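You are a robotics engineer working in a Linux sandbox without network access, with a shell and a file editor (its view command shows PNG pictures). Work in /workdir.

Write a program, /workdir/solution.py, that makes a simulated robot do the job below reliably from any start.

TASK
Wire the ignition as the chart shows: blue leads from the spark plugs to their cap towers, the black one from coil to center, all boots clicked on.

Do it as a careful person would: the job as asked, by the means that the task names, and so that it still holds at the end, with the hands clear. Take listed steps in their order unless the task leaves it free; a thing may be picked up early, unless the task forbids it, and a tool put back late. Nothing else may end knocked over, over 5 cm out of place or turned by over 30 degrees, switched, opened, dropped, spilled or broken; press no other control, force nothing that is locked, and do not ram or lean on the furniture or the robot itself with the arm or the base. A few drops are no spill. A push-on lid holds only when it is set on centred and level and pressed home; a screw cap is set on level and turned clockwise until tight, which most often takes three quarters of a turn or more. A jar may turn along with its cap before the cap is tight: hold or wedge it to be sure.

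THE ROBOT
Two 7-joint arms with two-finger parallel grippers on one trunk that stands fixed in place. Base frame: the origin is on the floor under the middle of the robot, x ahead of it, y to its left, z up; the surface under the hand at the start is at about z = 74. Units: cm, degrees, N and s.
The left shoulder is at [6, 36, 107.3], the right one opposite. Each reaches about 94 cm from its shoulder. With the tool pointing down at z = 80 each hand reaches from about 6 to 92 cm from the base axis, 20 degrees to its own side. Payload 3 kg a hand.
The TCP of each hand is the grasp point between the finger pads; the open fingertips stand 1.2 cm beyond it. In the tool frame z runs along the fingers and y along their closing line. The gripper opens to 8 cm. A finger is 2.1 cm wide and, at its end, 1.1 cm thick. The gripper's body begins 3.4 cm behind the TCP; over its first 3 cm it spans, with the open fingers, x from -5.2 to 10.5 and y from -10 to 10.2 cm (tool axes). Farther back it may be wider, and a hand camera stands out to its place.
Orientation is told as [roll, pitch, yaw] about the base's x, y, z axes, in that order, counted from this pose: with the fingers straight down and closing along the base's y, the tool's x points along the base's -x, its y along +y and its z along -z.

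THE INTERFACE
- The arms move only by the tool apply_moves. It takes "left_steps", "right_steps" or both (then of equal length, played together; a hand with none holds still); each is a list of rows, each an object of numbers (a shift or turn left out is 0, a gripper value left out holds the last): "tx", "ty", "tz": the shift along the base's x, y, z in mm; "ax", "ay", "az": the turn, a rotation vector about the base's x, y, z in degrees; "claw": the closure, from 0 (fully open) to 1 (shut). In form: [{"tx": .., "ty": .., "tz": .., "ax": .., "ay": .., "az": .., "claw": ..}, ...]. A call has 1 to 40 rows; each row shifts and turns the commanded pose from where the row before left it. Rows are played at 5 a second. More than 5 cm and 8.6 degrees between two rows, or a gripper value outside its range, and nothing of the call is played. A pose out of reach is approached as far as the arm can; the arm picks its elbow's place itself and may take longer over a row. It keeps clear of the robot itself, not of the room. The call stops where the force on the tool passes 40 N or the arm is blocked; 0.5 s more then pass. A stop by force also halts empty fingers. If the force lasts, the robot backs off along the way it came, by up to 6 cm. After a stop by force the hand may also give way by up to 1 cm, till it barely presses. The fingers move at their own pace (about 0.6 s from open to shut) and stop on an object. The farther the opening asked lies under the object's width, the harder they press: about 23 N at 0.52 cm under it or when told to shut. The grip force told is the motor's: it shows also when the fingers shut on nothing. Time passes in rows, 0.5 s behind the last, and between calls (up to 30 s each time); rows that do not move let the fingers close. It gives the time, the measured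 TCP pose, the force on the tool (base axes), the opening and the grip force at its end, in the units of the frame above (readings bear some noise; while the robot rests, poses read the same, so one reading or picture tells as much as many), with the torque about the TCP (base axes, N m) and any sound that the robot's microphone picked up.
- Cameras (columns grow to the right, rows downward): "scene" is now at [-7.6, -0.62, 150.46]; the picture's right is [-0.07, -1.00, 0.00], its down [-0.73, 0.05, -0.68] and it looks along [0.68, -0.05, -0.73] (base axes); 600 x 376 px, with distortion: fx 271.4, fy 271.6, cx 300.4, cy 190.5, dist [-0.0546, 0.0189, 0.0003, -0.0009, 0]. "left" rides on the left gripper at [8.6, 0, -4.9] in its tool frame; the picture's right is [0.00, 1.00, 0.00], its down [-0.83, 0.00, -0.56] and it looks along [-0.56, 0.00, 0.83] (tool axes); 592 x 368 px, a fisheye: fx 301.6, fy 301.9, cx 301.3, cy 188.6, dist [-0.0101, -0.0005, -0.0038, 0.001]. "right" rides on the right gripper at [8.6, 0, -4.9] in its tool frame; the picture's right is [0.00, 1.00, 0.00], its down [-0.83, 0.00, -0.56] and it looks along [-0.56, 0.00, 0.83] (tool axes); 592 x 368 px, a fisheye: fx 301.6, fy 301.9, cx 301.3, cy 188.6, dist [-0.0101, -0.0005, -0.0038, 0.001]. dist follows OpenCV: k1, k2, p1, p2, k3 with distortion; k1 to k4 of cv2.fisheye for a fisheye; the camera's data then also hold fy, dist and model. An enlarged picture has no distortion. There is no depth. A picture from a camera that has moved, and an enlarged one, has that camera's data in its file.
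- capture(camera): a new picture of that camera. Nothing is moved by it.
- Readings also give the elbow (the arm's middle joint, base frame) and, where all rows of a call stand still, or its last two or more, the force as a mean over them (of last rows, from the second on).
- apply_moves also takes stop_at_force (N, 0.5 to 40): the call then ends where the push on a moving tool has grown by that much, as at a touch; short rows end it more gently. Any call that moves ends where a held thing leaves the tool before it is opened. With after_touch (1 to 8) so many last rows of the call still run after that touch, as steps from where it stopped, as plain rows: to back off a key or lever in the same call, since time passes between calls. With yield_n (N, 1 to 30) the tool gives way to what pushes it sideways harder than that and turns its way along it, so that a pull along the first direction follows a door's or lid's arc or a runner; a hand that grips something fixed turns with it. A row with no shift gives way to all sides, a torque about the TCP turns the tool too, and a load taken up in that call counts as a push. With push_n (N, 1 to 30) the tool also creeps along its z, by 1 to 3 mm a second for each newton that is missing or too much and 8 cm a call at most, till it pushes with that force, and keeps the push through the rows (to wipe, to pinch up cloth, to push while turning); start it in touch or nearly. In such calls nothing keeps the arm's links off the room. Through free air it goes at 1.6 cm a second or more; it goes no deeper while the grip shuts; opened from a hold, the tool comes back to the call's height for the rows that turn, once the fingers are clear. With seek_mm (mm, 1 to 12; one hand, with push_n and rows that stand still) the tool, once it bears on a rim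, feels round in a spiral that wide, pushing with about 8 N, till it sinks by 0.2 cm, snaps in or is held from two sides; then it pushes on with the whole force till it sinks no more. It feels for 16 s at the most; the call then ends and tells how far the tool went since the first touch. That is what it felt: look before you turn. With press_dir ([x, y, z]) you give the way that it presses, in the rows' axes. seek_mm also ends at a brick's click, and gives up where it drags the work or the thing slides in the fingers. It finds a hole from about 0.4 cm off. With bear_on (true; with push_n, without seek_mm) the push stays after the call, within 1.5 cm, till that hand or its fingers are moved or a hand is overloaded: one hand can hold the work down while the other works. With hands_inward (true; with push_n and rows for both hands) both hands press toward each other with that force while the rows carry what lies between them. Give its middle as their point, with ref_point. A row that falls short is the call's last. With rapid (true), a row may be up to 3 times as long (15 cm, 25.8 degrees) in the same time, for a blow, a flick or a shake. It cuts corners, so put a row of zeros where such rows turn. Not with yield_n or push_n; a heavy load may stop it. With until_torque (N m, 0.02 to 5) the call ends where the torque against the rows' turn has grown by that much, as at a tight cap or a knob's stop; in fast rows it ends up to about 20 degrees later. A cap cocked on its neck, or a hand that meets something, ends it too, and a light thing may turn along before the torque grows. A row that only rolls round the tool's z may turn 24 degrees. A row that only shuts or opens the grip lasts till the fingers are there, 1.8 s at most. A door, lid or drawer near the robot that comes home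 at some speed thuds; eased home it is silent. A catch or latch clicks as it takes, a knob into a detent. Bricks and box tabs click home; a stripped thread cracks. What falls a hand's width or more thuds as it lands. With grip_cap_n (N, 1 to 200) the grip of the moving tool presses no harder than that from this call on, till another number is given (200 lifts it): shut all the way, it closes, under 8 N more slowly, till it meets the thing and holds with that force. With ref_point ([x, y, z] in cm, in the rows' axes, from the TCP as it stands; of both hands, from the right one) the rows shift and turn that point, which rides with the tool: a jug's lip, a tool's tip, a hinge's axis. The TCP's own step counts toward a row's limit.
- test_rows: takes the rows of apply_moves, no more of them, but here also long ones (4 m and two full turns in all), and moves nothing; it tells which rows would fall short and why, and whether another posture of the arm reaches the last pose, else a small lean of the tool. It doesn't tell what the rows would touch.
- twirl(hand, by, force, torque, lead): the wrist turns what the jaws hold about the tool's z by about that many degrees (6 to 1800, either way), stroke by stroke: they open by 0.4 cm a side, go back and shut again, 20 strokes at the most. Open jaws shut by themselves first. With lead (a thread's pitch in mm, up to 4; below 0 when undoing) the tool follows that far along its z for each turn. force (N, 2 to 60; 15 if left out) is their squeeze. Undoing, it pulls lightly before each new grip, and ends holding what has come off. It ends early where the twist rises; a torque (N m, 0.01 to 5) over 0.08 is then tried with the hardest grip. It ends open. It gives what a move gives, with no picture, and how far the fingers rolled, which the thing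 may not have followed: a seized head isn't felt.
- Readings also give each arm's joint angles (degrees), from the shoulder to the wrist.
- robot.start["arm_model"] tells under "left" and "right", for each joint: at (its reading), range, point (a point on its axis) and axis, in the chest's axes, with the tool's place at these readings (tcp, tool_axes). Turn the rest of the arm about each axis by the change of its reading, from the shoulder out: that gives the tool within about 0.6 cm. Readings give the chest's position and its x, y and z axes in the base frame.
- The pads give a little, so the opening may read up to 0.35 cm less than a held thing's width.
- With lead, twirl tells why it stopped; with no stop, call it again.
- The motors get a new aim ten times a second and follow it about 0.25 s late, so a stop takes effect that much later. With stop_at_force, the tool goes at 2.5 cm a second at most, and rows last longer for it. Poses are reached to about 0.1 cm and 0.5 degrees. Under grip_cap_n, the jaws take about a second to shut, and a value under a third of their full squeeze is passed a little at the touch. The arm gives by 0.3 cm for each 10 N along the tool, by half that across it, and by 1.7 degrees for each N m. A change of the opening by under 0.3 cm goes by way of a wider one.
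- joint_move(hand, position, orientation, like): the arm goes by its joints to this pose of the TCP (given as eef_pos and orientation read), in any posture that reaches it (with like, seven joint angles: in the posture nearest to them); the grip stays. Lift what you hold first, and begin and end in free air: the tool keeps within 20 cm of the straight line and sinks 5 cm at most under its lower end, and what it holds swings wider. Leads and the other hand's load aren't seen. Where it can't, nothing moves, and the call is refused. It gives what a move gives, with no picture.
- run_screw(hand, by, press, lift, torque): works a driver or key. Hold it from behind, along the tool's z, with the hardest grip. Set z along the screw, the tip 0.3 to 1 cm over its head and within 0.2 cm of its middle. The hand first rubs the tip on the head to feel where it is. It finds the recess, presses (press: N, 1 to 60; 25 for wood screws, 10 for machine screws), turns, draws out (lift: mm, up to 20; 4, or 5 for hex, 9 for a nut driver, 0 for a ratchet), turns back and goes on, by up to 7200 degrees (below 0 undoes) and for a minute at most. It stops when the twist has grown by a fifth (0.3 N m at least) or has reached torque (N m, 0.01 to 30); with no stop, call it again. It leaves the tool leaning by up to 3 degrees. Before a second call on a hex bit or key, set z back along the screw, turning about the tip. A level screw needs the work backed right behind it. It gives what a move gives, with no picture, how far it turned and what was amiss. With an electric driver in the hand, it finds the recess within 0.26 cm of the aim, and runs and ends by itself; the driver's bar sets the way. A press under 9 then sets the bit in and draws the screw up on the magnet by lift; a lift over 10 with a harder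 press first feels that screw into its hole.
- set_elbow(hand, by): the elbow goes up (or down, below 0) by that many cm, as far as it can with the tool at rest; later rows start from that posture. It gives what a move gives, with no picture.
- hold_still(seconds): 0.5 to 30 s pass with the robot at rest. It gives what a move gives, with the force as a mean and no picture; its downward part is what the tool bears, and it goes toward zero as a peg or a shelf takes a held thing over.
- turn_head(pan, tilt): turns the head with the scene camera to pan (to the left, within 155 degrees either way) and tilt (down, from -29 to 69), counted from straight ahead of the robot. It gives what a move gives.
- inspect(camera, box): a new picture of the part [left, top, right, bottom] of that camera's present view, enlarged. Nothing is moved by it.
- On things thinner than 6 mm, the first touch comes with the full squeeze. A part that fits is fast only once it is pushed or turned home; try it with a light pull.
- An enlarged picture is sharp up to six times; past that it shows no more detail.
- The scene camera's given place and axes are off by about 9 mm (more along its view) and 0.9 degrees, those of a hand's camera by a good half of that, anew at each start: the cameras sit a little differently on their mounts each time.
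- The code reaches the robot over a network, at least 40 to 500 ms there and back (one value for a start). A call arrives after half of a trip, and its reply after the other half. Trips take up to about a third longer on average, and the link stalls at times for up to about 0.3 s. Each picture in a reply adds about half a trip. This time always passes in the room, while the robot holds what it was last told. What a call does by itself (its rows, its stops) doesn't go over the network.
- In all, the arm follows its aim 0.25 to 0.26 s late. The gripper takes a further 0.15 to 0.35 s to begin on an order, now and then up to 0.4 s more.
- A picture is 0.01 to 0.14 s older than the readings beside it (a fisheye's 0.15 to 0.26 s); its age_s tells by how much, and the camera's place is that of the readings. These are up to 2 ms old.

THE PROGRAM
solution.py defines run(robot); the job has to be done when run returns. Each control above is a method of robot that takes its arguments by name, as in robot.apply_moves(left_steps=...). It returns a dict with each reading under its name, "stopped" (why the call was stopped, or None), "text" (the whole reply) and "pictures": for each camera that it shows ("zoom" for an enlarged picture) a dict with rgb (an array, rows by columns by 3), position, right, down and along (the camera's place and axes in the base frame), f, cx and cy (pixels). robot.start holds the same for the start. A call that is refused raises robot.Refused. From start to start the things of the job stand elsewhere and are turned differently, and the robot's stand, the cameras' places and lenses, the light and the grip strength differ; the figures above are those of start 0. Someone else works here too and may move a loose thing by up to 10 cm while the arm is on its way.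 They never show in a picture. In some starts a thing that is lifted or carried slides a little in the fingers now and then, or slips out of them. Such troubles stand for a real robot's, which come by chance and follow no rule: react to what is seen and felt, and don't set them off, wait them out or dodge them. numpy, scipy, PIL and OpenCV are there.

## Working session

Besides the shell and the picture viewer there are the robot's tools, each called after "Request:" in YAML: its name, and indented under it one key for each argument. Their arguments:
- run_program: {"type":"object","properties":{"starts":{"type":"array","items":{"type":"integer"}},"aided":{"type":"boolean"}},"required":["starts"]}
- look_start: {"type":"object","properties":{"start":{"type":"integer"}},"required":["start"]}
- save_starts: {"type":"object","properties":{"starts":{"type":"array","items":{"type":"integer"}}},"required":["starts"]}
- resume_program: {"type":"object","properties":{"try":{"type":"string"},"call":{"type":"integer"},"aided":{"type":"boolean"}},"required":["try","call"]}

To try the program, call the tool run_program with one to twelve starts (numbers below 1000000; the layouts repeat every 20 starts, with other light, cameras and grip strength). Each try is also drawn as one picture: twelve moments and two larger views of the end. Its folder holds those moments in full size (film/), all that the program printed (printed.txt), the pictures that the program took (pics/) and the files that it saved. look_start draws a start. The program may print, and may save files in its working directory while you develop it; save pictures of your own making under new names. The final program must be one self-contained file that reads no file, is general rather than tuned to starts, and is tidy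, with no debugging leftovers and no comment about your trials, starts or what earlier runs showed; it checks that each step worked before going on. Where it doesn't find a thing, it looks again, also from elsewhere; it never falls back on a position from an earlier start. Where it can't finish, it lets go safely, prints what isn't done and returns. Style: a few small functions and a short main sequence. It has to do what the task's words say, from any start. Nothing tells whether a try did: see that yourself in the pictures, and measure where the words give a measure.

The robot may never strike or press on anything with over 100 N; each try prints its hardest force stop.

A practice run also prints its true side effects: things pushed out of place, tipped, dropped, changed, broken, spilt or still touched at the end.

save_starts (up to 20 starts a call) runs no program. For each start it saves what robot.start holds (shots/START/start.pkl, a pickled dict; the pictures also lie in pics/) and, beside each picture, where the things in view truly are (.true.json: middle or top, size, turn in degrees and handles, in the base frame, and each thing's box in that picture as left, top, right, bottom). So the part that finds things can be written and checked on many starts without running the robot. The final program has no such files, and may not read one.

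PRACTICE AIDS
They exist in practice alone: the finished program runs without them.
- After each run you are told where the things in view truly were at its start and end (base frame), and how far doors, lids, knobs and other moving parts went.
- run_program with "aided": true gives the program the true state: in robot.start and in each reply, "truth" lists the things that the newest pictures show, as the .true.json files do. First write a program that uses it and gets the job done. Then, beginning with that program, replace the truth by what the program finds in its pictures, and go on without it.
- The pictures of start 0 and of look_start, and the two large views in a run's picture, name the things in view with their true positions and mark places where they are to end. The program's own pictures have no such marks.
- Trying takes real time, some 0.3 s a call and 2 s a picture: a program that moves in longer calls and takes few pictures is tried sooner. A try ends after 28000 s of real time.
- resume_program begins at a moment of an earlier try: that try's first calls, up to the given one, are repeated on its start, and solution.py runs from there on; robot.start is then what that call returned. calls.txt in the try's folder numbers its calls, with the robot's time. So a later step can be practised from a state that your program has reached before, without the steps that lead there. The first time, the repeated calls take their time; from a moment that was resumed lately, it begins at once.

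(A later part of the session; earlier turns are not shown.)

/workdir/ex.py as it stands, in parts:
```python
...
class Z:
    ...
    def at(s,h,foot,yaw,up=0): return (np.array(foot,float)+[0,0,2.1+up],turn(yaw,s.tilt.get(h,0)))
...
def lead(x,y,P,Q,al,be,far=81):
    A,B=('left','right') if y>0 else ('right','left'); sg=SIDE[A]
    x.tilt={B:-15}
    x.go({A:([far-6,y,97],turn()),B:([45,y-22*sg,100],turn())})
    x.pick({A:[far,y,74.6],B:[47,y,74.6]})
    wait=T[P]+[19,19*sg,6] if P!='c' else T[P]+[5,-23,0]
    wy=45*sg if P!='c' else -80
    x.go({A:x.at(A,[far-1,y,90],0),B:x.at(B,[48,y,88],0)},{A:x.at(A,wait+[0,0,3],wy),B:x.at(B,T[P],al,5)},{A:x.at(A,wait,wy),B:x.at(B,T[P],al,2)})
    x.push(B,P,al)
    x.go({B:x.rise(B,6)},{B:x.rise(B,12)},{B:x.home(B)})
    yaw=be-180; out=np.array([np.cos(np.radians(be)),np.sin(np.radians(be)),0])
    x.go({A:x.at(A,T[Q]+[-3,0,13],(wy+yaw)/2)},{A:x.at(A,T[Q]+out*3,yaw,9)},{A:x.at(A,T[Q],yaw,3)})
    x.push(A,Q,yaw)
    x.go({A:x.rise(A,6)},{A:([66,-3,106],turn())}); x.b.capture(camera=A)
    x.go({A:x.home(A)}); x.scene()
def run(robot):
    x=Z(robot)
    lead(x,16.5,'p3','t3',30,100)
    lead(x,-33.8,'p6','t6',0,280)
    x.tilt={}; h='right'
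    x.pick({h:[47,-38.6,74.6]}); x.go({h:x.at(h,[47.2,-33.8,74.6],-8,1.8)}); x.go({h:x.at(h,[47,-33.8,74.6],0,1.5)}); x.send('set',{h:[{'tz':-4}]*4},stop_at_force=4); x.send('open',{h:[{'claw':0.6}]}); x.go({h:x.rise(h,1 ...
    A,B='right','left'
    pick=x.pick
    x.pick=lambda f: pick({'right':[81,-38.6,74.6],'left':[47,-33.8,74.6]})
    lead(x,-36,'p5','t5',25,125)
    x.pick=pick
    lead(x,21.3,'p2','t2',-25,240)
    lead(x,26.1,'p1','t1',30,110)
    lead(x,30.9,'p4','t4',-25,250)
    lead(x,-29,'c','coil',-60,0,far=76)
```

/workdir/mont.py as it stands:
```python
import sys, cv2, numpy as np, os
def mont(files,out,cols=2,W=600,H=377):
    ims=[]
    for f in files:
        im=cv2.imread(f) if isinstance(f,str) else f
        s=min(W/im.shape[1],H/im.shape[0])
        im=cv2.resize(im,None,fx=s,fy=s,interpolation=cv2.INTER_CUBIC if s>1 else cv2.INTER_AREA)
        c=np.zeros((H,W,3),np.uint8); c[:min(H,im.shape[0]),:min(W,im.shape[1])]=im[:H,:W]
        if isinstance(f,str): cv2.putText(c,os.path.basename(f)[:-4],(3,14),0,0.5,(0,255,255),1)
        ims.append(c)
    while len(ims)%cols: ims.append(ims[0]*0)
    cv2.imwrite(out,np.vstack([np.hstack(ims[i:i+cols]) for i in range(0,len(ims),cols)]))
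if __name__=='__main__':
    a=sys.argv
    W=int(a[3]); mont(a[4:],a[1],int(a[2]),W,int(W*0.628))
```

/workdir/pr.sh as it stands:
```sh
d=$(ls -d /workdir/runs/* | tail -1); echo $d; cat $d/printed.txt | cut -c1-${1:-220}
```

```bash
cd /workdir; sed -i "s/lead(x,-29,'c','coil',-60,0,far=76)/lead(x,-29,'c','coil',-120,170,far=76)/; s/    x.tilt={B:-15}/    x.tilt={B:-15 if P!='c' else 0}/; s/T\[P\]+\[5,-23,0\]/T[P]+[-2,-24,3]/; s/else -80/else -65/" ex.py; python3 - <<'EOF'
s=open('/workdir/ex.py').read()
s=s.replace("{A:x.at(A,[far-1,y,90],0),B:x.at(B,[48,y,88],0)}","{A:x.at(A,[far-1,y,93],0),B:x.at(B,[48,y,90],0)}")
open('/workdir/ex.py','w').write(s)
EOF
cp ex.py solution.py
```

```text
(no output)
```

Request:
run_program:
  starts: [0]

```text
start 0: the program crashed; ended at 253 s after 140 calls; force stops 1, the hardest at 40 N; side effects: spark lead coil b is still touched; spark lead is still touched; picture: runs/007_start0/film.png
truly, at the start (base frame, cm): blue spark lead middle [64.0, 16.5, 75.6]; blue lead boot middle [80.4, 16.5, 76.3], turned -180.0 degrees; blue lead boot middle [47.6, 16.5, 76.3], turned 0.0 degrees; blue spark lead middle [64.0, 21.3, 75.6]; blue lead boot middle [80.4, 21.3, 76.3], turned -180.0 degrees; blue lead boot middle [47.6, 21.3, 76.3], turned 0.0 degrees; blue spark lead middle [64.0, 26.1, 75.6]; blue lead boot middle [80.4, 26.1, 76.3], turned -180.0 degrees; blue lead boot middle [47.6, 26.1, 76.3], turned 0.0 degrees; blue spark lead middle [64.0, 30.9, 75.6]; blue lead boot middle [80.4, 30.9, 76.3], turned -180.0 degrees; blue lead boot middle [47.6, 30.9, 76.3], turned 0.0 degrees; blue spark lead middle [64.0, -33.8, 75.6]; blue lead boot middle [80.4, -33.8, 76.3], turned -180.0 degrees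; blue lead boot middle [47.6, -33.8, 76.3], turned 0.0 degrees; blue spark lead middle [64.0, -38.6, 75.6]
truly, at the end (base frame, cm): blue spark lead middle [67.5, 3.9, 82.5]; blue lead boot middle [73.8, -1.8, 87.1], turned 95.0 degrees; blue lead boot middle [56.1, -2.3, 81.9], turned 31.0 degrees; blue spark lead middle [63.1, -9.4, 84.0]; blue lead boot middle [69.2, -10.6, 87.1], turned -119.0 degrees; blue lead boot middle [56.0, 1.6, 82.0], turned -25.0 degrees; blue spark lead middle [64.2, 8.4, 83.6]; blue lead boot middle [65.0, -1.9, 87.1], turned 110.0 degrees; blue lead boot middle [56.0, 6.8, 81.9], turned 29.0 degrees; blue spark lead middle [62.9, -12.3, 85.2]; blue lead boot middle [65.0, -8.1, 87.1], turned -110.0 degrees; blue lead boot middle [56.0, -7.5, 82.0], turned -25.0 degrees; blue spark lead middle [70.0, -15.8, 84.8]; blue lead boot middle [73.9, -8.1, 87.2], turned -80.0 degrees; blue lead boot middle [56.1, -16.5, 81.9], turned 0.0 degrees; blue spark lead middle [63.0, -0.8, 83.7]
1.07, 26.08, 76.68], [-0.4, 0.0, 0.2], 1.73, [0, 62, 10, 66, -11, 51, 12]), ('right', [47.02, 26.11, 76.61], [0.0, -15.0, 0.0], 1.74, [45, 57, 17, 79, -41, 42, 83])] []
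push 184.5 [('right', [55.49, 6.5, 82.2], [0.0, -15.1, 29.8], 1.74, [16, 38, 23, 111, -42, 22, 41])] ['heard: snap']
push 198.4 [('left', [65.19, -2.54, 87.45], [-0.1, -0.2, -69.9], 1.73, [11, 44, 26, 87, -22, 53, -24])] ['heard: snap']
grip 215.6 [('left', [80.96, 30.89, 76.76], [0.1, 0.1, -0.3], 1.72, [-9, 62, 19, 68, -22, 52, 13]), ('right', [47.01, 30.95, 76.62], [0.4, -14.7, -0.1], 1.73, [45, 68, 25, 62, -46, 51, 83])] []
push 224.4 [('right', [55.49, -7.31, 82.21], [-0.2, -15.2, -25.3], 1.73, [9, 28, 20, 124, -49, 28, 96])] ['heard: snap']
push 235.7 [('left', [65.15, -7.55, 87.55], [-0.3, 0.1, 69.8], 1.72, [24, 47, 15, 79, -14, 55, 113])] ['heard: snap']
go 248.9 [('right', [74.33, -29.03, 91.18], [0.0, -0.1, 0.1], 3.27, [-4, 34, 12, 93, -8, 52, 10]), ('left', [46.19, -20.69, 93.11], [0.0, 0.3, 0.0], 3.22, [26, 39, 35, 89, -25, 59, 68])] ['left hand out of reach, approached as far as the arm can: row 5 (row 5: the arm would meet the other arm; short by 2.1 cm and 0.0 ']
go 253.1 [('right', [76.27, -28.54, 80.74], [5.7, -0.1, 1.6], 3.27, [-6, 48, 13, 88, -6, 44, 6]), ('left', [47.07, -28.05, 79.23], [-0.1, 0.0, 0.1], 3.22, [61, 59, -6, 66, 7, 53, 54])] ['stops so far: 1, the hardest at 40 N', 'stopped in row 13 (right hand): the force on the tool passed its limit at 40 N (the readings are from after the stop); the command']
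Traceback (most recent call last):
  File "solution.py", line 81, in run
    lead(x,-29,'c','coil',-120,170,far=76)
    ~~~~^^^^^^^^^^^^^^^^^^^^^^^^^^^^^^^^^^
  File "solution.py", line 56, in lead
    x.pick({A:[far,y,74.6],B:[47,y,74.6]})
    ~~~~~~^^^^^^^^^^^^^^^^^^^^^^^^^^^^^^^^
  File "solution.py", line 41, in pick
    s.go({h:s.at(h,f,0) for h,f in feet.items()},step=1.5)
    ~~~~^^^^^^^^^^^^^^^^^^^^^^^^^^^^^^^^^^^^^^^^^^^^^^^^^^
  File "solution.py", line 36, in go
    if r['stopped']: raise RuntimeError(r['stopped'])
                     ^^^^^^^^^^^^^^^^^^^^^^^^^^^^^^^^
RuntimeError: stopped in row 13 (right hand): the force on the tool passed its limit at 40 N (the readings are from after the stop); the commanded pose is now the measured one
```

```bash
cd /workdir; bash pr.sh 330 | head -24; p=runs/007_start0/pics; python3 mont.py v/a.png 3 600 $(ls $p/*.png | tail -n +4 | grep -v 'xx' | head -15)
```

```text
/workdir/runs/007_start0
grip 9.8 [('left', [80.93, 16.52, 76.7], [0.0, 0.0, 0.0], 1.71, [12, 66, 3, 57, -3, 55, 16]), ('right', [46.88, 16.48, 76.62], [0.4, -15.2, 0.3], 1.73, [42, 44, 10, 102, -41, 28, 85])] []
push 18.0 [('right', [55.43, -2.75, 82.2], [0.4, -15.0, 30.2], 1.73, [12, 30, 17, 125, -34, 13, 29])] ['heard: snap']
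push 30.4 [('left', [73.88, -2.44, 87.5], [-0.3, 0.3, -80.2], 1.71, [20, 58, 16, 57, -15, 66, -44])] ['heard: snap']
grip 47.3 [('right', [80.97, -33.8, 76.73], [0.4, 0.0, 0.4], 1.7, [-13, 62, 21, 69, -24, 52, 12]), ('left', [47.06, -33.77, 76.67], [0.0, -14.7, -0.1], 1.74, [57, 73, 8, 47, -26, 54, 73])] []
push 55.5 [('left', [55.5, -16.52, 82.17], [0.2, -15.1, 0.0], 1.74, [41, 45, 7, 91, -28, 35, 68])] ['heard: snap']
push 70.4 [('right', [73.84, -7.48, 87.55], [0.3, -0.1, 100.3], 1.7, [-6, 55, 42, 76, -38, 63, -59])] ['heard: snap']
grip 82.9 [('right', [47.06, -38.56, 76.76], [-0.3, 0.0, 0.0], 1.73, [-17, 20, 9, 150, -21, 9, 12])] []
go 96.5 [('right', [81.0, -38.7, 88.72], [-0.3, 0.1, -0.1], 3.22, [-14, 49, 18, 72, -16, 60, 5]), ('left', [47.01, -32.93, 89.07], [0.2, -14.5, -0.2], 3.27, [54, 57, 12, 58, -26, 59, 73])] ['left hand out of reach, approached as far as the arm can: row 6 (row 6: the arm would meet the other arm; short by 1.1 cm and 1.0 ']
grip 101.0 [('right', [80.99, -38.61, 76.66], [0.2, 0.0, -0.1], 1.79, [-12, 61, 15, 69, -17, 51, 5]), ('left', [47.05, -33.78, 76.72], [0.0, -15.0, 0.3], 1.78, [57, 73, 9, 47, -27, 54, 74])] []
push 110.2 [('left', [55.54, -11.9, 82.24], [0.0, -15.0, 25.1], 1.77, [64, 43, -20, 97, 0, 36, 75])] ['heard: snap']
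push 122.9 [('right', [69.53, -0.06, 87.66], [0.2, -0.2, -54.8], 1.75, [18, 45, 15, 80, -13, 55, 91])] []
grip 138.8 [('left', [81.03, 21.43, 76.64], [0.4, 0.2, 0.2], 1.74, [6, 64, 7, 62, -8, 53, 15]), ('right', [47.13, 21.27, 76.72], [-0.1, -14.9, 0.2], 1.73, [37, 52, 21, 91, -48, 38, 87])] []
push 147.0 [('right', [55.6, 1.86, 82.36], [0.1, -15.1, -24.6], 1.73, [21, 33, 17, 112, -43, 34, 96])] ['heard: snap']
push 159.5 [('left', [69.5, -10.0, 87.44], [0.1, -0.3, 60.2], 1.74, [34, 58, 2, 55, -2, 65, 97])] ['heard: snap']
grip 176.2 [('left', [81.07, 26.08, 76.68], [-0.4, 0.0, 0.2], 1.73, [0, 62, 10, 66, -11, 51, 12]), ('right', [47.02, 26.11, 76.61], [0.0, -15.0, 0.0], 1.74, [45, 57, 17, 79, -41, 42, 83])] []
push 184.5 [('right', [55.49, 6.5, 82.2], [0.0, -15.1, 29.8], 1.74, [16, 38, 23, 111, -42, 22, 41])] ['heard: snap']
push 198.4 [('left', [65.19, -2.54, 87.45], [-0.1, -0.2, -69.9], 1.73, [11, 44, 26, 87, -22, 53, -24])] ['heard: snap']
grip 215.6 [('left', [80.96, 30.89, 76.76], [0.1, 0.1, -0.3], 1.72, [-9, 62, 19, 68, -22, 52, 13]), ('right', [47.01, 30.95, 76.62], [0.4, -14.7, -0.1], 1.73, [45, 68, 25, 62, -46, 51, 83])] []
push 224.4 [('right', [55.49, -7.31, 82.21], [-0.2, -15.2, -25.3], 1.73, [9, 28, 20, 124, -49, 28, 96])] ['heard: snap']
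push 235.7 [('left', [65.15, -7.55, 87.55], [-0.3, 0.1, 69.8], 1.72, [24, 47, 15, 79, -14, 55, 113])] ['heard: snap']
go 248.9 [('right', [74.33, -29.03, 91.18], [0.0, -0.1, 0.1], 3.27, [-4, 34, 12, 93, -8, 52, 10]), ('left', [46.19, -20.69, 93.11], [0.0, 0.3, 0.0], 3.22, [26, 39, 35, 89, -25, 59, 68])] ['left hand out of reach, approached as far as the arm can: row 5 (row 5: the arm would meet the other arm; short by 2.1 cm and 0.0 ']
go 253.1 [('right', [76.27, -28.54, 80.74], [5.7, -0.1, 1.6], 3.27, [-6, 48, 13, 88, -6, 44, 6]), ('left', [47.07, -28.05, 79.23], [-0.1, 0.0, 0.1], 3.22, [61, 59, -6, 66, 7, 53, 54])] ['stops so far: 1, the hardest at 40 N', 'stopped in row 13 (right hand): the force on the tool passed its limit at 40 N (the readings are from a
Traceback (most recent call last):
```

View /workdir/v/a.png

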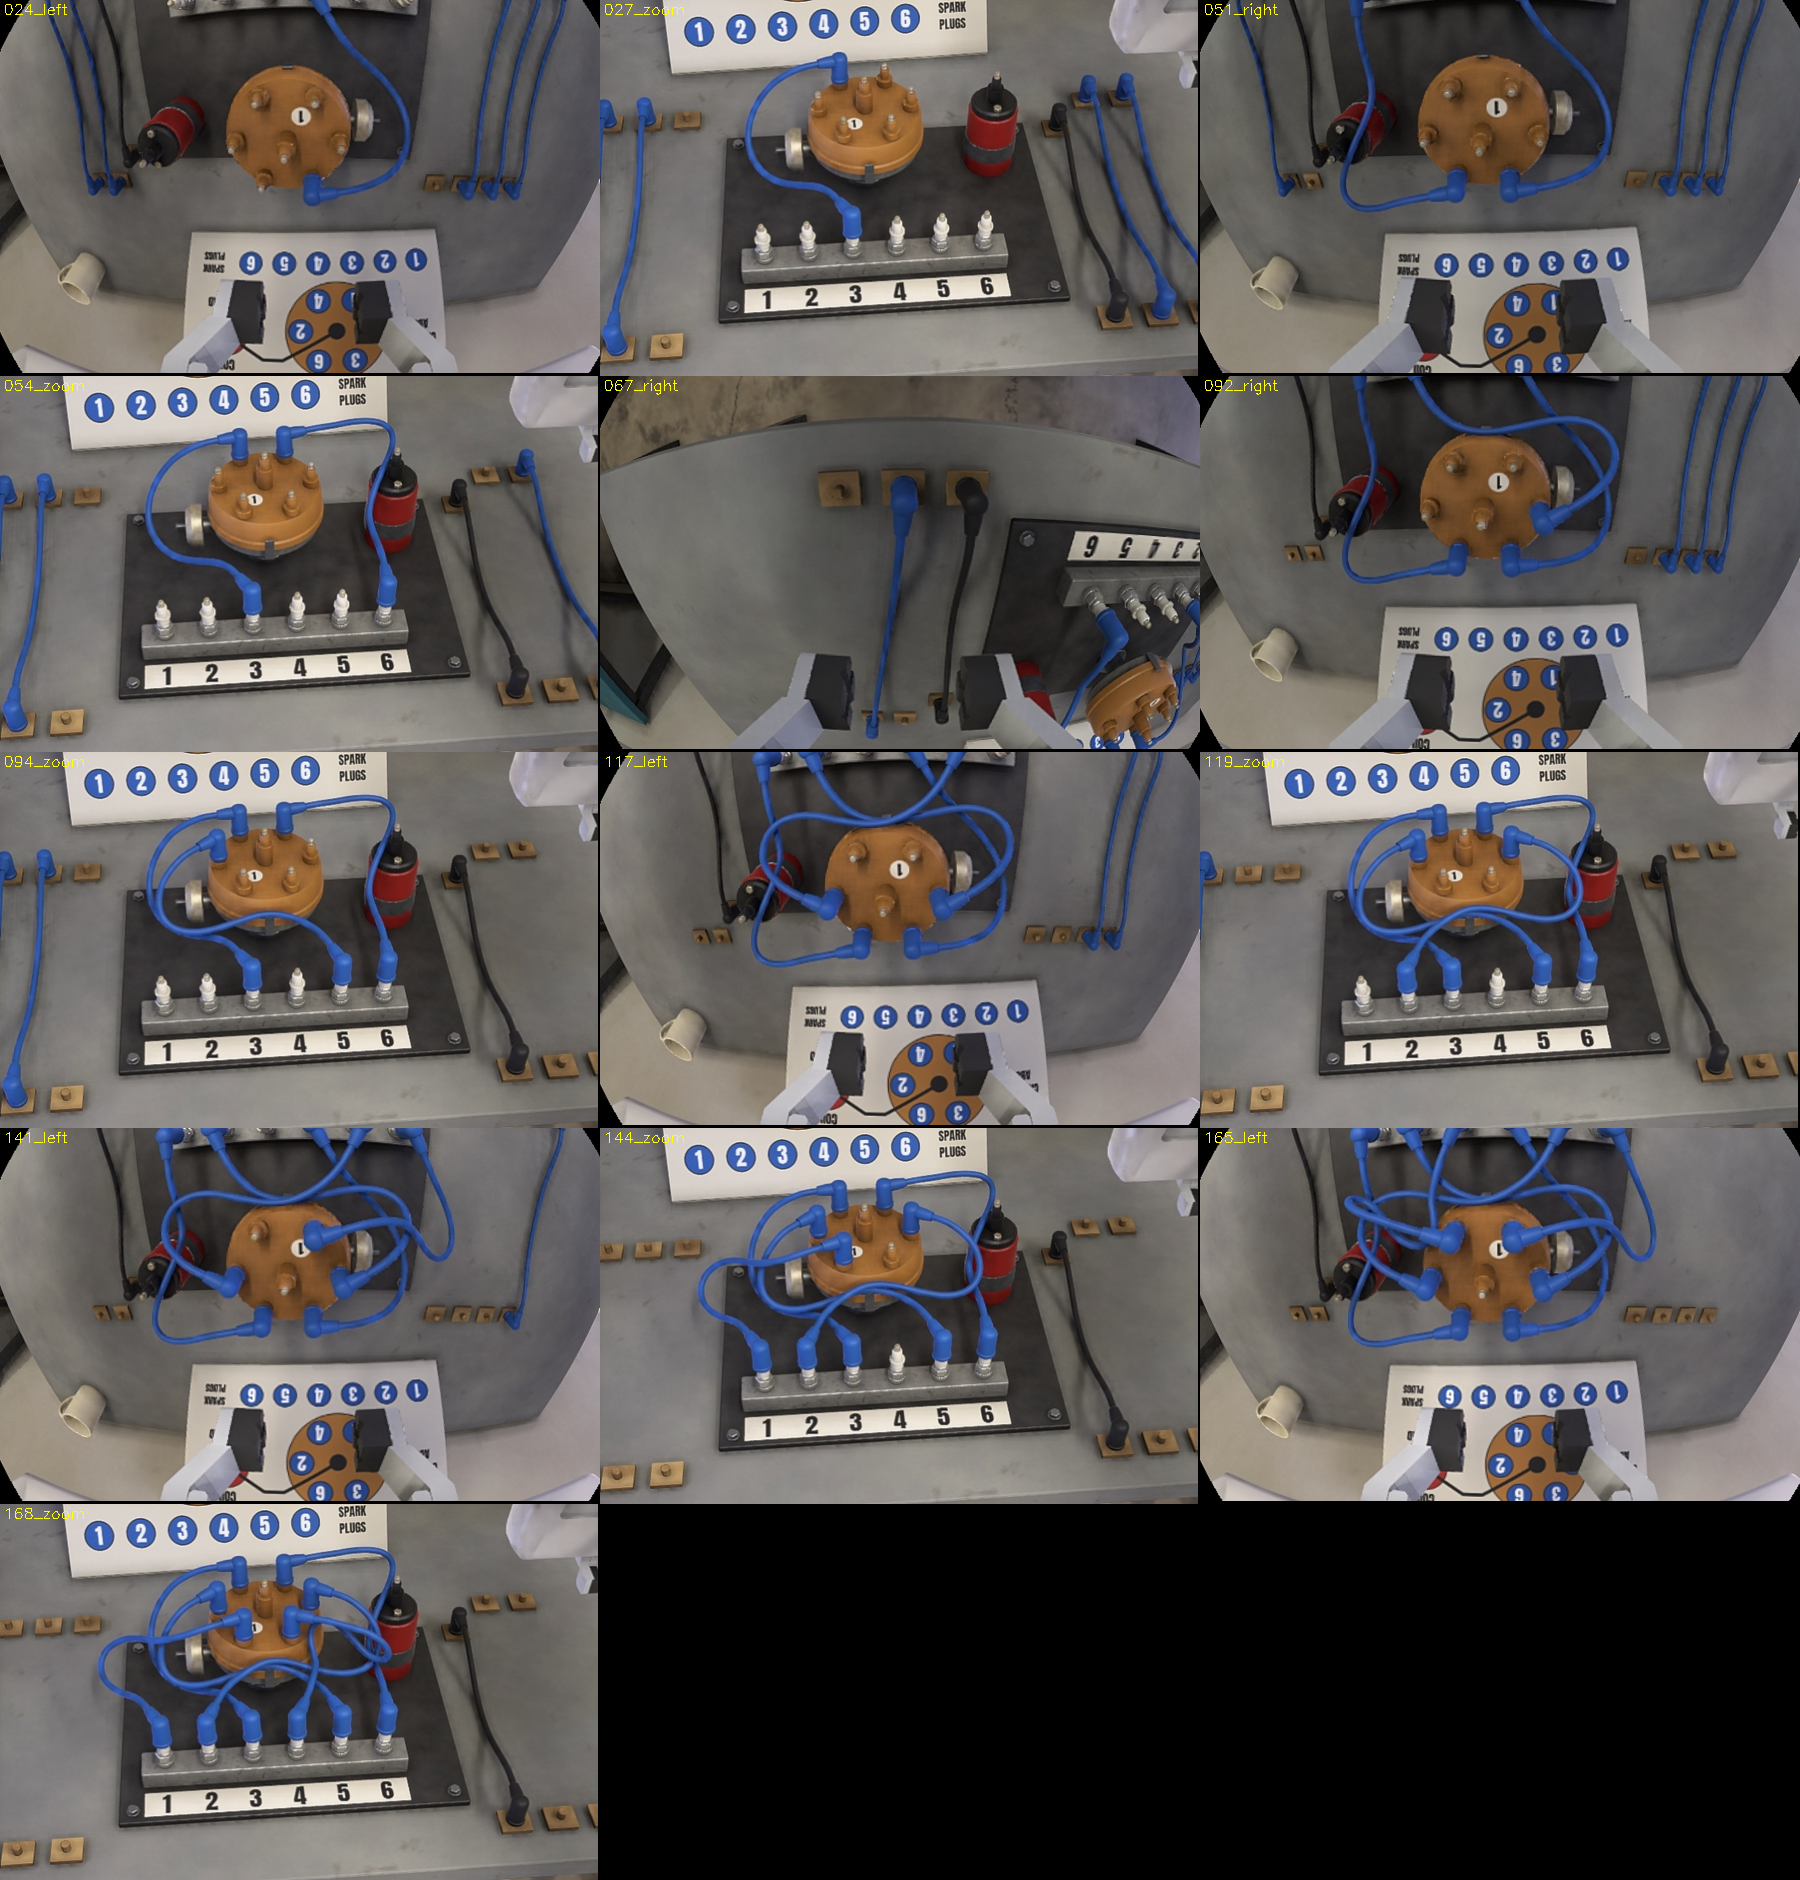

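```bash
cd /workdir && ls && cat ex.py && cat vis.py
```

```text
ba0.pkl
ex.py
geo.py
mont.py
pics
pr.sh
runs
shots
solution.py
start0
t1.py
t2.py
v
vis.py
xlib.py
import numpy as np, cv2
from scipy.spatial.transform import Rotation as Rot
np.set_printoptions(precision=2,suppress=True,linewidth=200)
T={f'p{i+1}':np.array([55.5,6.5-4.6*i,82.0]) for i in range(6)}
for k,a in zip('153624',range(6)):
    t=np.radians(150-60*a); T['t'+k]=np.array([69.5+5*np.cos(t),-5+5*np.sin(t),87.25])
T['c']=np.array([69.5,-5,89.05]); T['coil']=np.array([70.5,-19.5,87.95])
SIDE={'left':1,'right':-1}
def turn(yaw=0,pitch=0): return Rot.from_euler('yz',[pitch,yaw],degrees=True)
def split(R,h):
    q=R.as_quat(); yaw=np.degrees(2*np.arctan2(q[2],q[3])); yaw=(yaw+85*SIDE[h]+180)%360-180-85*SIDE[h]
    return np.r_[yaw,(turn(-yaw)*R).as_rotvec(degrees=True)]
def join(a): return turn(a[0])*Rot.from_rotvec(a[1:],degrees=True)
class Z:
    def __init__(s,robot): s.b=robot; s.r=robot.start; s.tilt={}
    def pos(s,h): return np.array(s.r[h+'_eef_pos'])
    def rot(s,h): return Rot.from_euler('xyz',s.r[h+'_orientation'],degrees=True)
    def send(s,tag,rows,**kw):
        s.r=r=s.b.apply_moves(**{h+'_steps':v for h,v in rows.items()},**kw)
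        extra=[l[:130] for l in r['text'].split('\n') if not l.startswith(('left_','right_','chest','head','time','left joints','right joints')) and 'as was asked' not in l]
        if extra or tag in('push','grip'): print(tag,r['time'],[(h,r[h+'_eef_pos'],r[h+'_orientation'],r[h+'_grip_width'],[int(a) for a in r[h+'_joint angles']]) for h in rows],extra)
        return r
    def go(s,*legs,claw=None,step=4.0,tag='go',**kw):
        hs={h for l in legs for h in l}; cur={h:(s.pos(h),split(s.rot(h),h)) for h in hs}; rows={h:[] for h in hs}
        for leg in legs:
            to={h:(np.array(leg[h][0],float),split(leg[h][1],h)) if h in leg else cur[h] for h in hs}
            n=int(max(max(np.linalg.norm(to[h][0]-cur[h][0])/step,np.linalg.norm(to[h][1]-cur[h][1])/8.2) for h in hs))+1
            for h in hs:
                d=(to[h][0]-cur[h][0])*10/n; R=[join(a) for a in np.linspace(cur[h][1],to[h][1],n+1)]
                for a,b in zip(R,R[1:]): rows[h].append(dict(zip(('tx','ty','tz','ax','ay','az'),map(float,np.r_[d,(b*a.inv()).as_rotvec(degrees=True)]))))
            cur=to
        for h in hs:
            if claw is not None: rows[h][0]['claw']=claw
        for i in range(0,len(rows[h]),40):
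            r=s.send(tag,{h:v[i:i+40] for h,v in rows.items()},**kw)
            if r['stopped']: raise RuntimeError(r['stopped'])
    def at(s,h,foot,yaw,up=0): return (np.array(foot,float)+[0,0,2.1+up],turn(yaw,s.tilt.get(h,0)))
    def rise(s,h,dz): return (s.pos(h)+[0,0,dz],s.rot(h))
    def pick(s,feet):
        s.go({h:s.at(h,f,0,12) for h,f in feet.items()},{h:s.at(h,f,0,3) for h,f in feet.items()},claw=0.6)
        s.go({h:s.at(h,f,0) for h,f in feet.items()},step=1.5)
        s.go({h:s.at(h,f,0) for h,f in feet.items()})
        s.send('grip',{h:[{'claw':1.0},{}] for h in feet})
        s.go({h:s.rise(h,2) for h in feet},step=1)
    def push(s,h,name,yaw):
        s.go({h:s.at(h,T[name],yaw,0.5)})
        s.go({h:s.at(h,T[name],yaw,0.5)})
        s.send('push',{h:[{'tz':-4}]*8},stop_at_force=16)
        s.send('open',{h:[{'claw':0.6}]})
    def home(s,h): return ([52,34*SIDE[h],102],turn())
    def scene(s,box=(225,125,385,235)): s.b.inspect(camera='scene',box=list(box))
def lead(x,y,P,Q,al,be,far=81):
    A,B=('left','right') if y>0 else ('right','left'); sg=SIDE[A]
    x.tilt={B:-15 if P!='c' else 0}
    x.go({A:([far-6,y,97],turn()),B:([45,y-22*sg,100],turn())})
    x.pick({A:[far,y,74.6],B:[47,y,74.6]})
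    wait=T[P]+[19,19*sg,6] if P!='c' else T[P]+[-2,-24,3]
    wy=45*sg if P!='c' else -65
    x.go({A:x.at(A,[far-1,y,93],0),B:x.at(B,[48,y,90],0)},{A:x.at(A,wait+[0,0,3],wy),B:x.at(B,T[P],al,5)},{A:x.at(A,wait,wy),B:x.at(B,T[P],al,2)})
    x.push(B,P,al)
    x.go({B:x.rise(B,6)},{B:x.rise(B,12)},{B:x.home(B)})
    yaw=be-180; out=np.array([np.cos(np.radians(be)),np.sin(np.radians(be)),0])
    x.go({A:x.at(A,T[Q]+[-3,0,13],(wy+yaw)/2)},{A:x.at(A,T[Q]+out*3,yaw,9)},{A:x.at(A,T[Q],yaw,3)})
    x.push(A,Q,yaw)
    x.go({A:x.rise(A,6)},{A:([66,-3,106],turn())}); x.b.capture(camera=A)
    x.go({A:x.home(A)}); x.scene()
def run(robot):
    x=Z(robot)
    lead(x,16.5,'p3','t3',30,100)
    lead(x,-33.8,'p6','t6',0,280)
    x.tilt={}; h='right'
    x.pick({h:[47,-38.6,74.6]}); x.go({h:x.at(h,[47.2,-33.8,74.6],-8,1.8)}); x.go({h:x.at(h,[47,-33.8,74.6],0,1.5)}); x.send('set',{h:[{'tz':-4}]*4},stop_at_force=4); x.send('open',{h:[{'claw':0.6}]}); x.go({h:x.rise(h,15)}); x.b.capture(camera=h)
    A,B='right','left'
    pick=x.pick
    x.pick=lambda f: pick({'right':[81,-38.6,74.6],'left':[47,-33.8,74.6]})
    lead(x,-36,'p5','t5',25,125)
    x.pick=pick
    lead(x,21.3,'p2','t2',-25,240)
    lead(x,26.1,'p1','t1',30,110)
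    lead(x,30.9,'p4','t4',-25,250)
    lead(x,-29,'c','coil',-120,170,far=76)
import numpy as np, cv2, json
from scipy.optimize import least_squares
from scipy.spatial.transform import Rotation as Rot
np.set_printoptions(precision=2,suppress=True,linewidth=200)
UP=np.array([0,0,1.])
class View:
    def __init__(s,pic,mount=None):
        s.pic=pic; s.rgb=pic.get('rgb')
        s.R0=Rot.from_matrix(np.column_stack([pic['right'],pic['down'],pic['along']])).as_matrix()
        s.p0=np.array(pic['position'],float)
        s.f=np.array([pic['f'],pic.get('fy',pic['f'])]); s.c=np.array([pic['cx'],pic['cy']])
        s.model=pic.get('model'); s.dist=np.array(pic.get('dist',[0]*5),float)
        s.set(np.zeros(6) if mount is None else mount); s._g=None
    def set(s,m):
        s.R=s.R0@Rot.from_rotvec(m[3:6],degrees=True).as_matrix(); s.eye=s.p0+s.R0@m[:3]; return s
    def project(s,P):
        q=(np.asarray(P,float)-s.eye)@s.R
        r=np.hypot(q[...,0],q[...,1])+1e-9
        if s.model=='fisheye':
            t=np.arctan2(r,q[...,2]); k=t*(1+sum(d*t**(2*i+2) for i,d in enumerate(s.dist)))/r
        else:
            z=np.maximum(q[...,2],1e-3); t=r/z; k=(1+s.dist[0]*t**2+s.dist[1]*t**4)/z
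        return q[...,:2]*k[...,None]*s.f+s.c
    def ray(s,uv):
        x=(np.asarray(uv,float)-s.c)/s.f; r=np.linalg.norm(x,axis=-1,keepdims=True)+1e-9; t=r
        for _ in range(8):
            t=r/(1+sum(d*t**(2*i+2) for i,d in enumerate(s.dist[:4 if s.model=='fisheye' else 2])))
        a=t if s.model=='fisheye' else np.arctan(t)
        return np.concatenate([x/r*np.sin(a),np.cos(a)],-1)@s.R.T
    def at(s,uv,z):
        d=s.ray(uv); return s.eye+d*((z-s.eye[2])/d[...,2:])
    def grad(s):
        if s._g is None:
            im=cv2.GaussianBlur(np.log(s.rgb.astype(np.float32)+25),(0,0),0.8)
            s._g=np.stack([cv2.Sobel(im,cv2.CV_32F,1,0)/8,cv2.Sobel(im,cv2.CV_32F,0,1)/8],-1)
        return s._g
def load(f,mount=None):
    c=json.load(open(f+'.json')); c['rgb']=cv2.imread(f+'.png')[...,::-1].copy(); v=View(c,mount); v.name=f.split('/')[-1]; return v
# (height, radius, rim)
TERM=[(0,0,0),(0,.2,1),(-.27,.31,1),(-.42,.21,0),(-.55,.29,0),(-.7,.29,0),(-.7,.45,1),(-1.85,.48,0),(-1.85,.73,1),(-2.1,.73,0)]
def outline(profile,tip,eye,R=np.eye(3),step=0.08):
    e=(eye-tip)@R; d=np.hypot(e[0],e[1])+1e-9; phi=np.arctan2(e[1],e[0])
    ring=lambda a,r,h: np.stack([r*np.cos(a),r*np.sin(a),h+0*a],-1)
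    P,Q=[],[]
    for h,r,rim in profile:
        if rim:
            a=np.arange(0,2*np.pi,step/r); P.append(ring(a,r,h)); Q.append(ring(a+.01,r,h))
    for (h0,r0,_),(h1,r1,_) in zip(profile,profile[1:]):
        if h0==h1: continue
        k=(r1-r0)/(h1-h0); c=(r0+k*(e[2]-h0))/d
        if abs(c)>=1: continue
        h=np.arange(h0-step/2,h1,-step); r=r0+k*(h-h0)
        for sg in (-1,1):
            a=phi+sg*np.arccos(c)+0*h; P.append(ring(a,r,h)); Q.append(ring(a,r+k*.01,h+.01))
    P,Q=np.vstack(P),np.vstack(Q)
    u=e-P; u/=np.linalg.norm(u,axis=1,keepdims=True)
    S=P[:,None]+u[:,None]*np.arange(.06,4,.06)[:,None]
    hs=[-p[0]+1e-6*i for i,p in enumerate(profile)]
    rad=np.interp(-S[...,2],hs,[p[1] for p in profile],left=0,right=0)
    ok=~(np.hypot(S[...,0],S[...,1])<rad-.02).any(1)
    return P[ok]@R.T+tip,Q[ok]@R.T+tip
def match(v,P,Q,reach):
    a=v.project(P); t=v.project(Q)-a; n=np.stack([t[:,1],-t[:,0]],1)/(np.linalg.norm(t,axis=1,keepdims=True)+1e-12)
    g=v.grad(); S=np.zeros((2*reach+1,)*2,np.float32)
    for (x,y),m in zip(a,n):
        gx=np.dstack([cv2.getRectSubPix(np.ascontiguousarray(g[...,k]),S.shape,(float(x),float(y))) for k in (0,1)]) if 0 else None
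        M=np.float32([[1,0,x-reach],[0,1,y-reach]])
        G=[cv2.warpAffine(v.gk[k],M,S.shape,flags=cv2.INTER_LINEAR|cv2.WARP_INVERSE_MAP) for k in (0,1)]
        al=np.linalg.norm(G[0]*m[0]+G[1]*m[1],axis=-1); ac=np.linalg.norm(G[0]*m[1]-G[1]*m[0],axis=-1)
        S+=(al-ac)/(np.hypot(al,ac)+0.05)
    S/=len(a)
    j,i=np.unravel_index(S[1:-1,1:-1].argmax(),(S.shape[0]-2,)*2); j+=1;i+=1
    sub=lambda l,c,r:np.clip(0.5*(l-r)/min(l-2*c+r,-1e-9),-1,1)
    return np.array([i+sub(*S[j,i-1:i+2]),j+sub(*S[j-1:j+2,i])])-reach,S[j,i]
def locate(v,profile,tip,reach_cm):
    g=v.grad(); v.gk=[np.ascontiguousarray(g[...,k]) for k in (0,1)]
    uv=v.project(tip); sc=v.f[0]/np.linalg.norm(tip-v.eye)
    if not (8<uv[0]<v.rgb.shape[1]-8 and 8<uv[1]<v.rgb.shape[0]-8): return None,0
    for reach in (int(reach_cm*sc)+2,3):
        sh,s=match(v,*outline(profile,tip,v.eye),reach)
        uv=v.project(tip)+sh; tip=v.eye+v.ray(uv)*np.linalg.norm(tip-v.eye)
    return uv,s
def adjust(obs,pts,mount):
    names=list(pts)
    def res(x):
        for v in {id(o[0]):o[0] for o in obs}.values(): v.set(x[:6])
        P=dict(zip(names,x[6:].reshape(-1,3)))
        r=[(v.project(P[k])-uv)*np.linalg.norm(P[k]-v.eye)/v.f[0]/0.02 for v,k,uv in obs]
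        return np.concatenate(r+[x[:6]/0.4])
    f=least_squares(res,np.r_[mount,np.concatenate([pts[k] for k in names])],loss='cauchy' )
    r=res(f.x)[:-6].reshape(-1,2)*0.02
    return f.x[:6],dict(zip(names,f.x[6:].reshape(-1,3))),r
def crop(v,profile,tip,half=1.6,size=200,R=np.eye(3),up=-0.9):
    uv=v.project(tip+R[:,2]*up); w=v.f[0]*half/np.linalg.norm(tip-v.eye); s=size/2/w
    M=np.float32([[s,0,size/2-s*uv[0]],[0,s,size/2-s*uv[1]]])
    im=cv2.warpAffine(v.rgb,M,(size,size),flags=cv2.INTER_CUBIC)[...,::-1].copy()
    for p in (v.project(outline(profile,tip,v.eye,R)[0])-uv)*s+size/2:
        if 0<=p[0]<size-1 and 0<=p[1]<size-1: im[int(round(p[1])),int(round(p[0]))]=(0,255,0)
    return im
NUB=[(0,0,0),(0,.22,1),(-.27,.315,1),(-.42,.22,0),(-.5,.3,0),(-.7,.3,0),(-.7,.42,0),(-.82,.5,1),(-1.9,.5,0)]
PLUG=NUB+[(-1.9,.75,1),(-2.15,.75,0)]
TOWER=NUB+[(-1.9,.82,0),(-1.98,.89,1),(-2.6,.89,0)]
prof=lambda k: PLUG if k[0]=='p' else TOWER
BAR=[(3.4,0,0),(3.38,.3,0),(3.2,.65,0),(2.9,.86,0),(2.6,.9,0),(.38,.9,0),(.3,.98,1),(0,.98,1),(0,0,0)]
```

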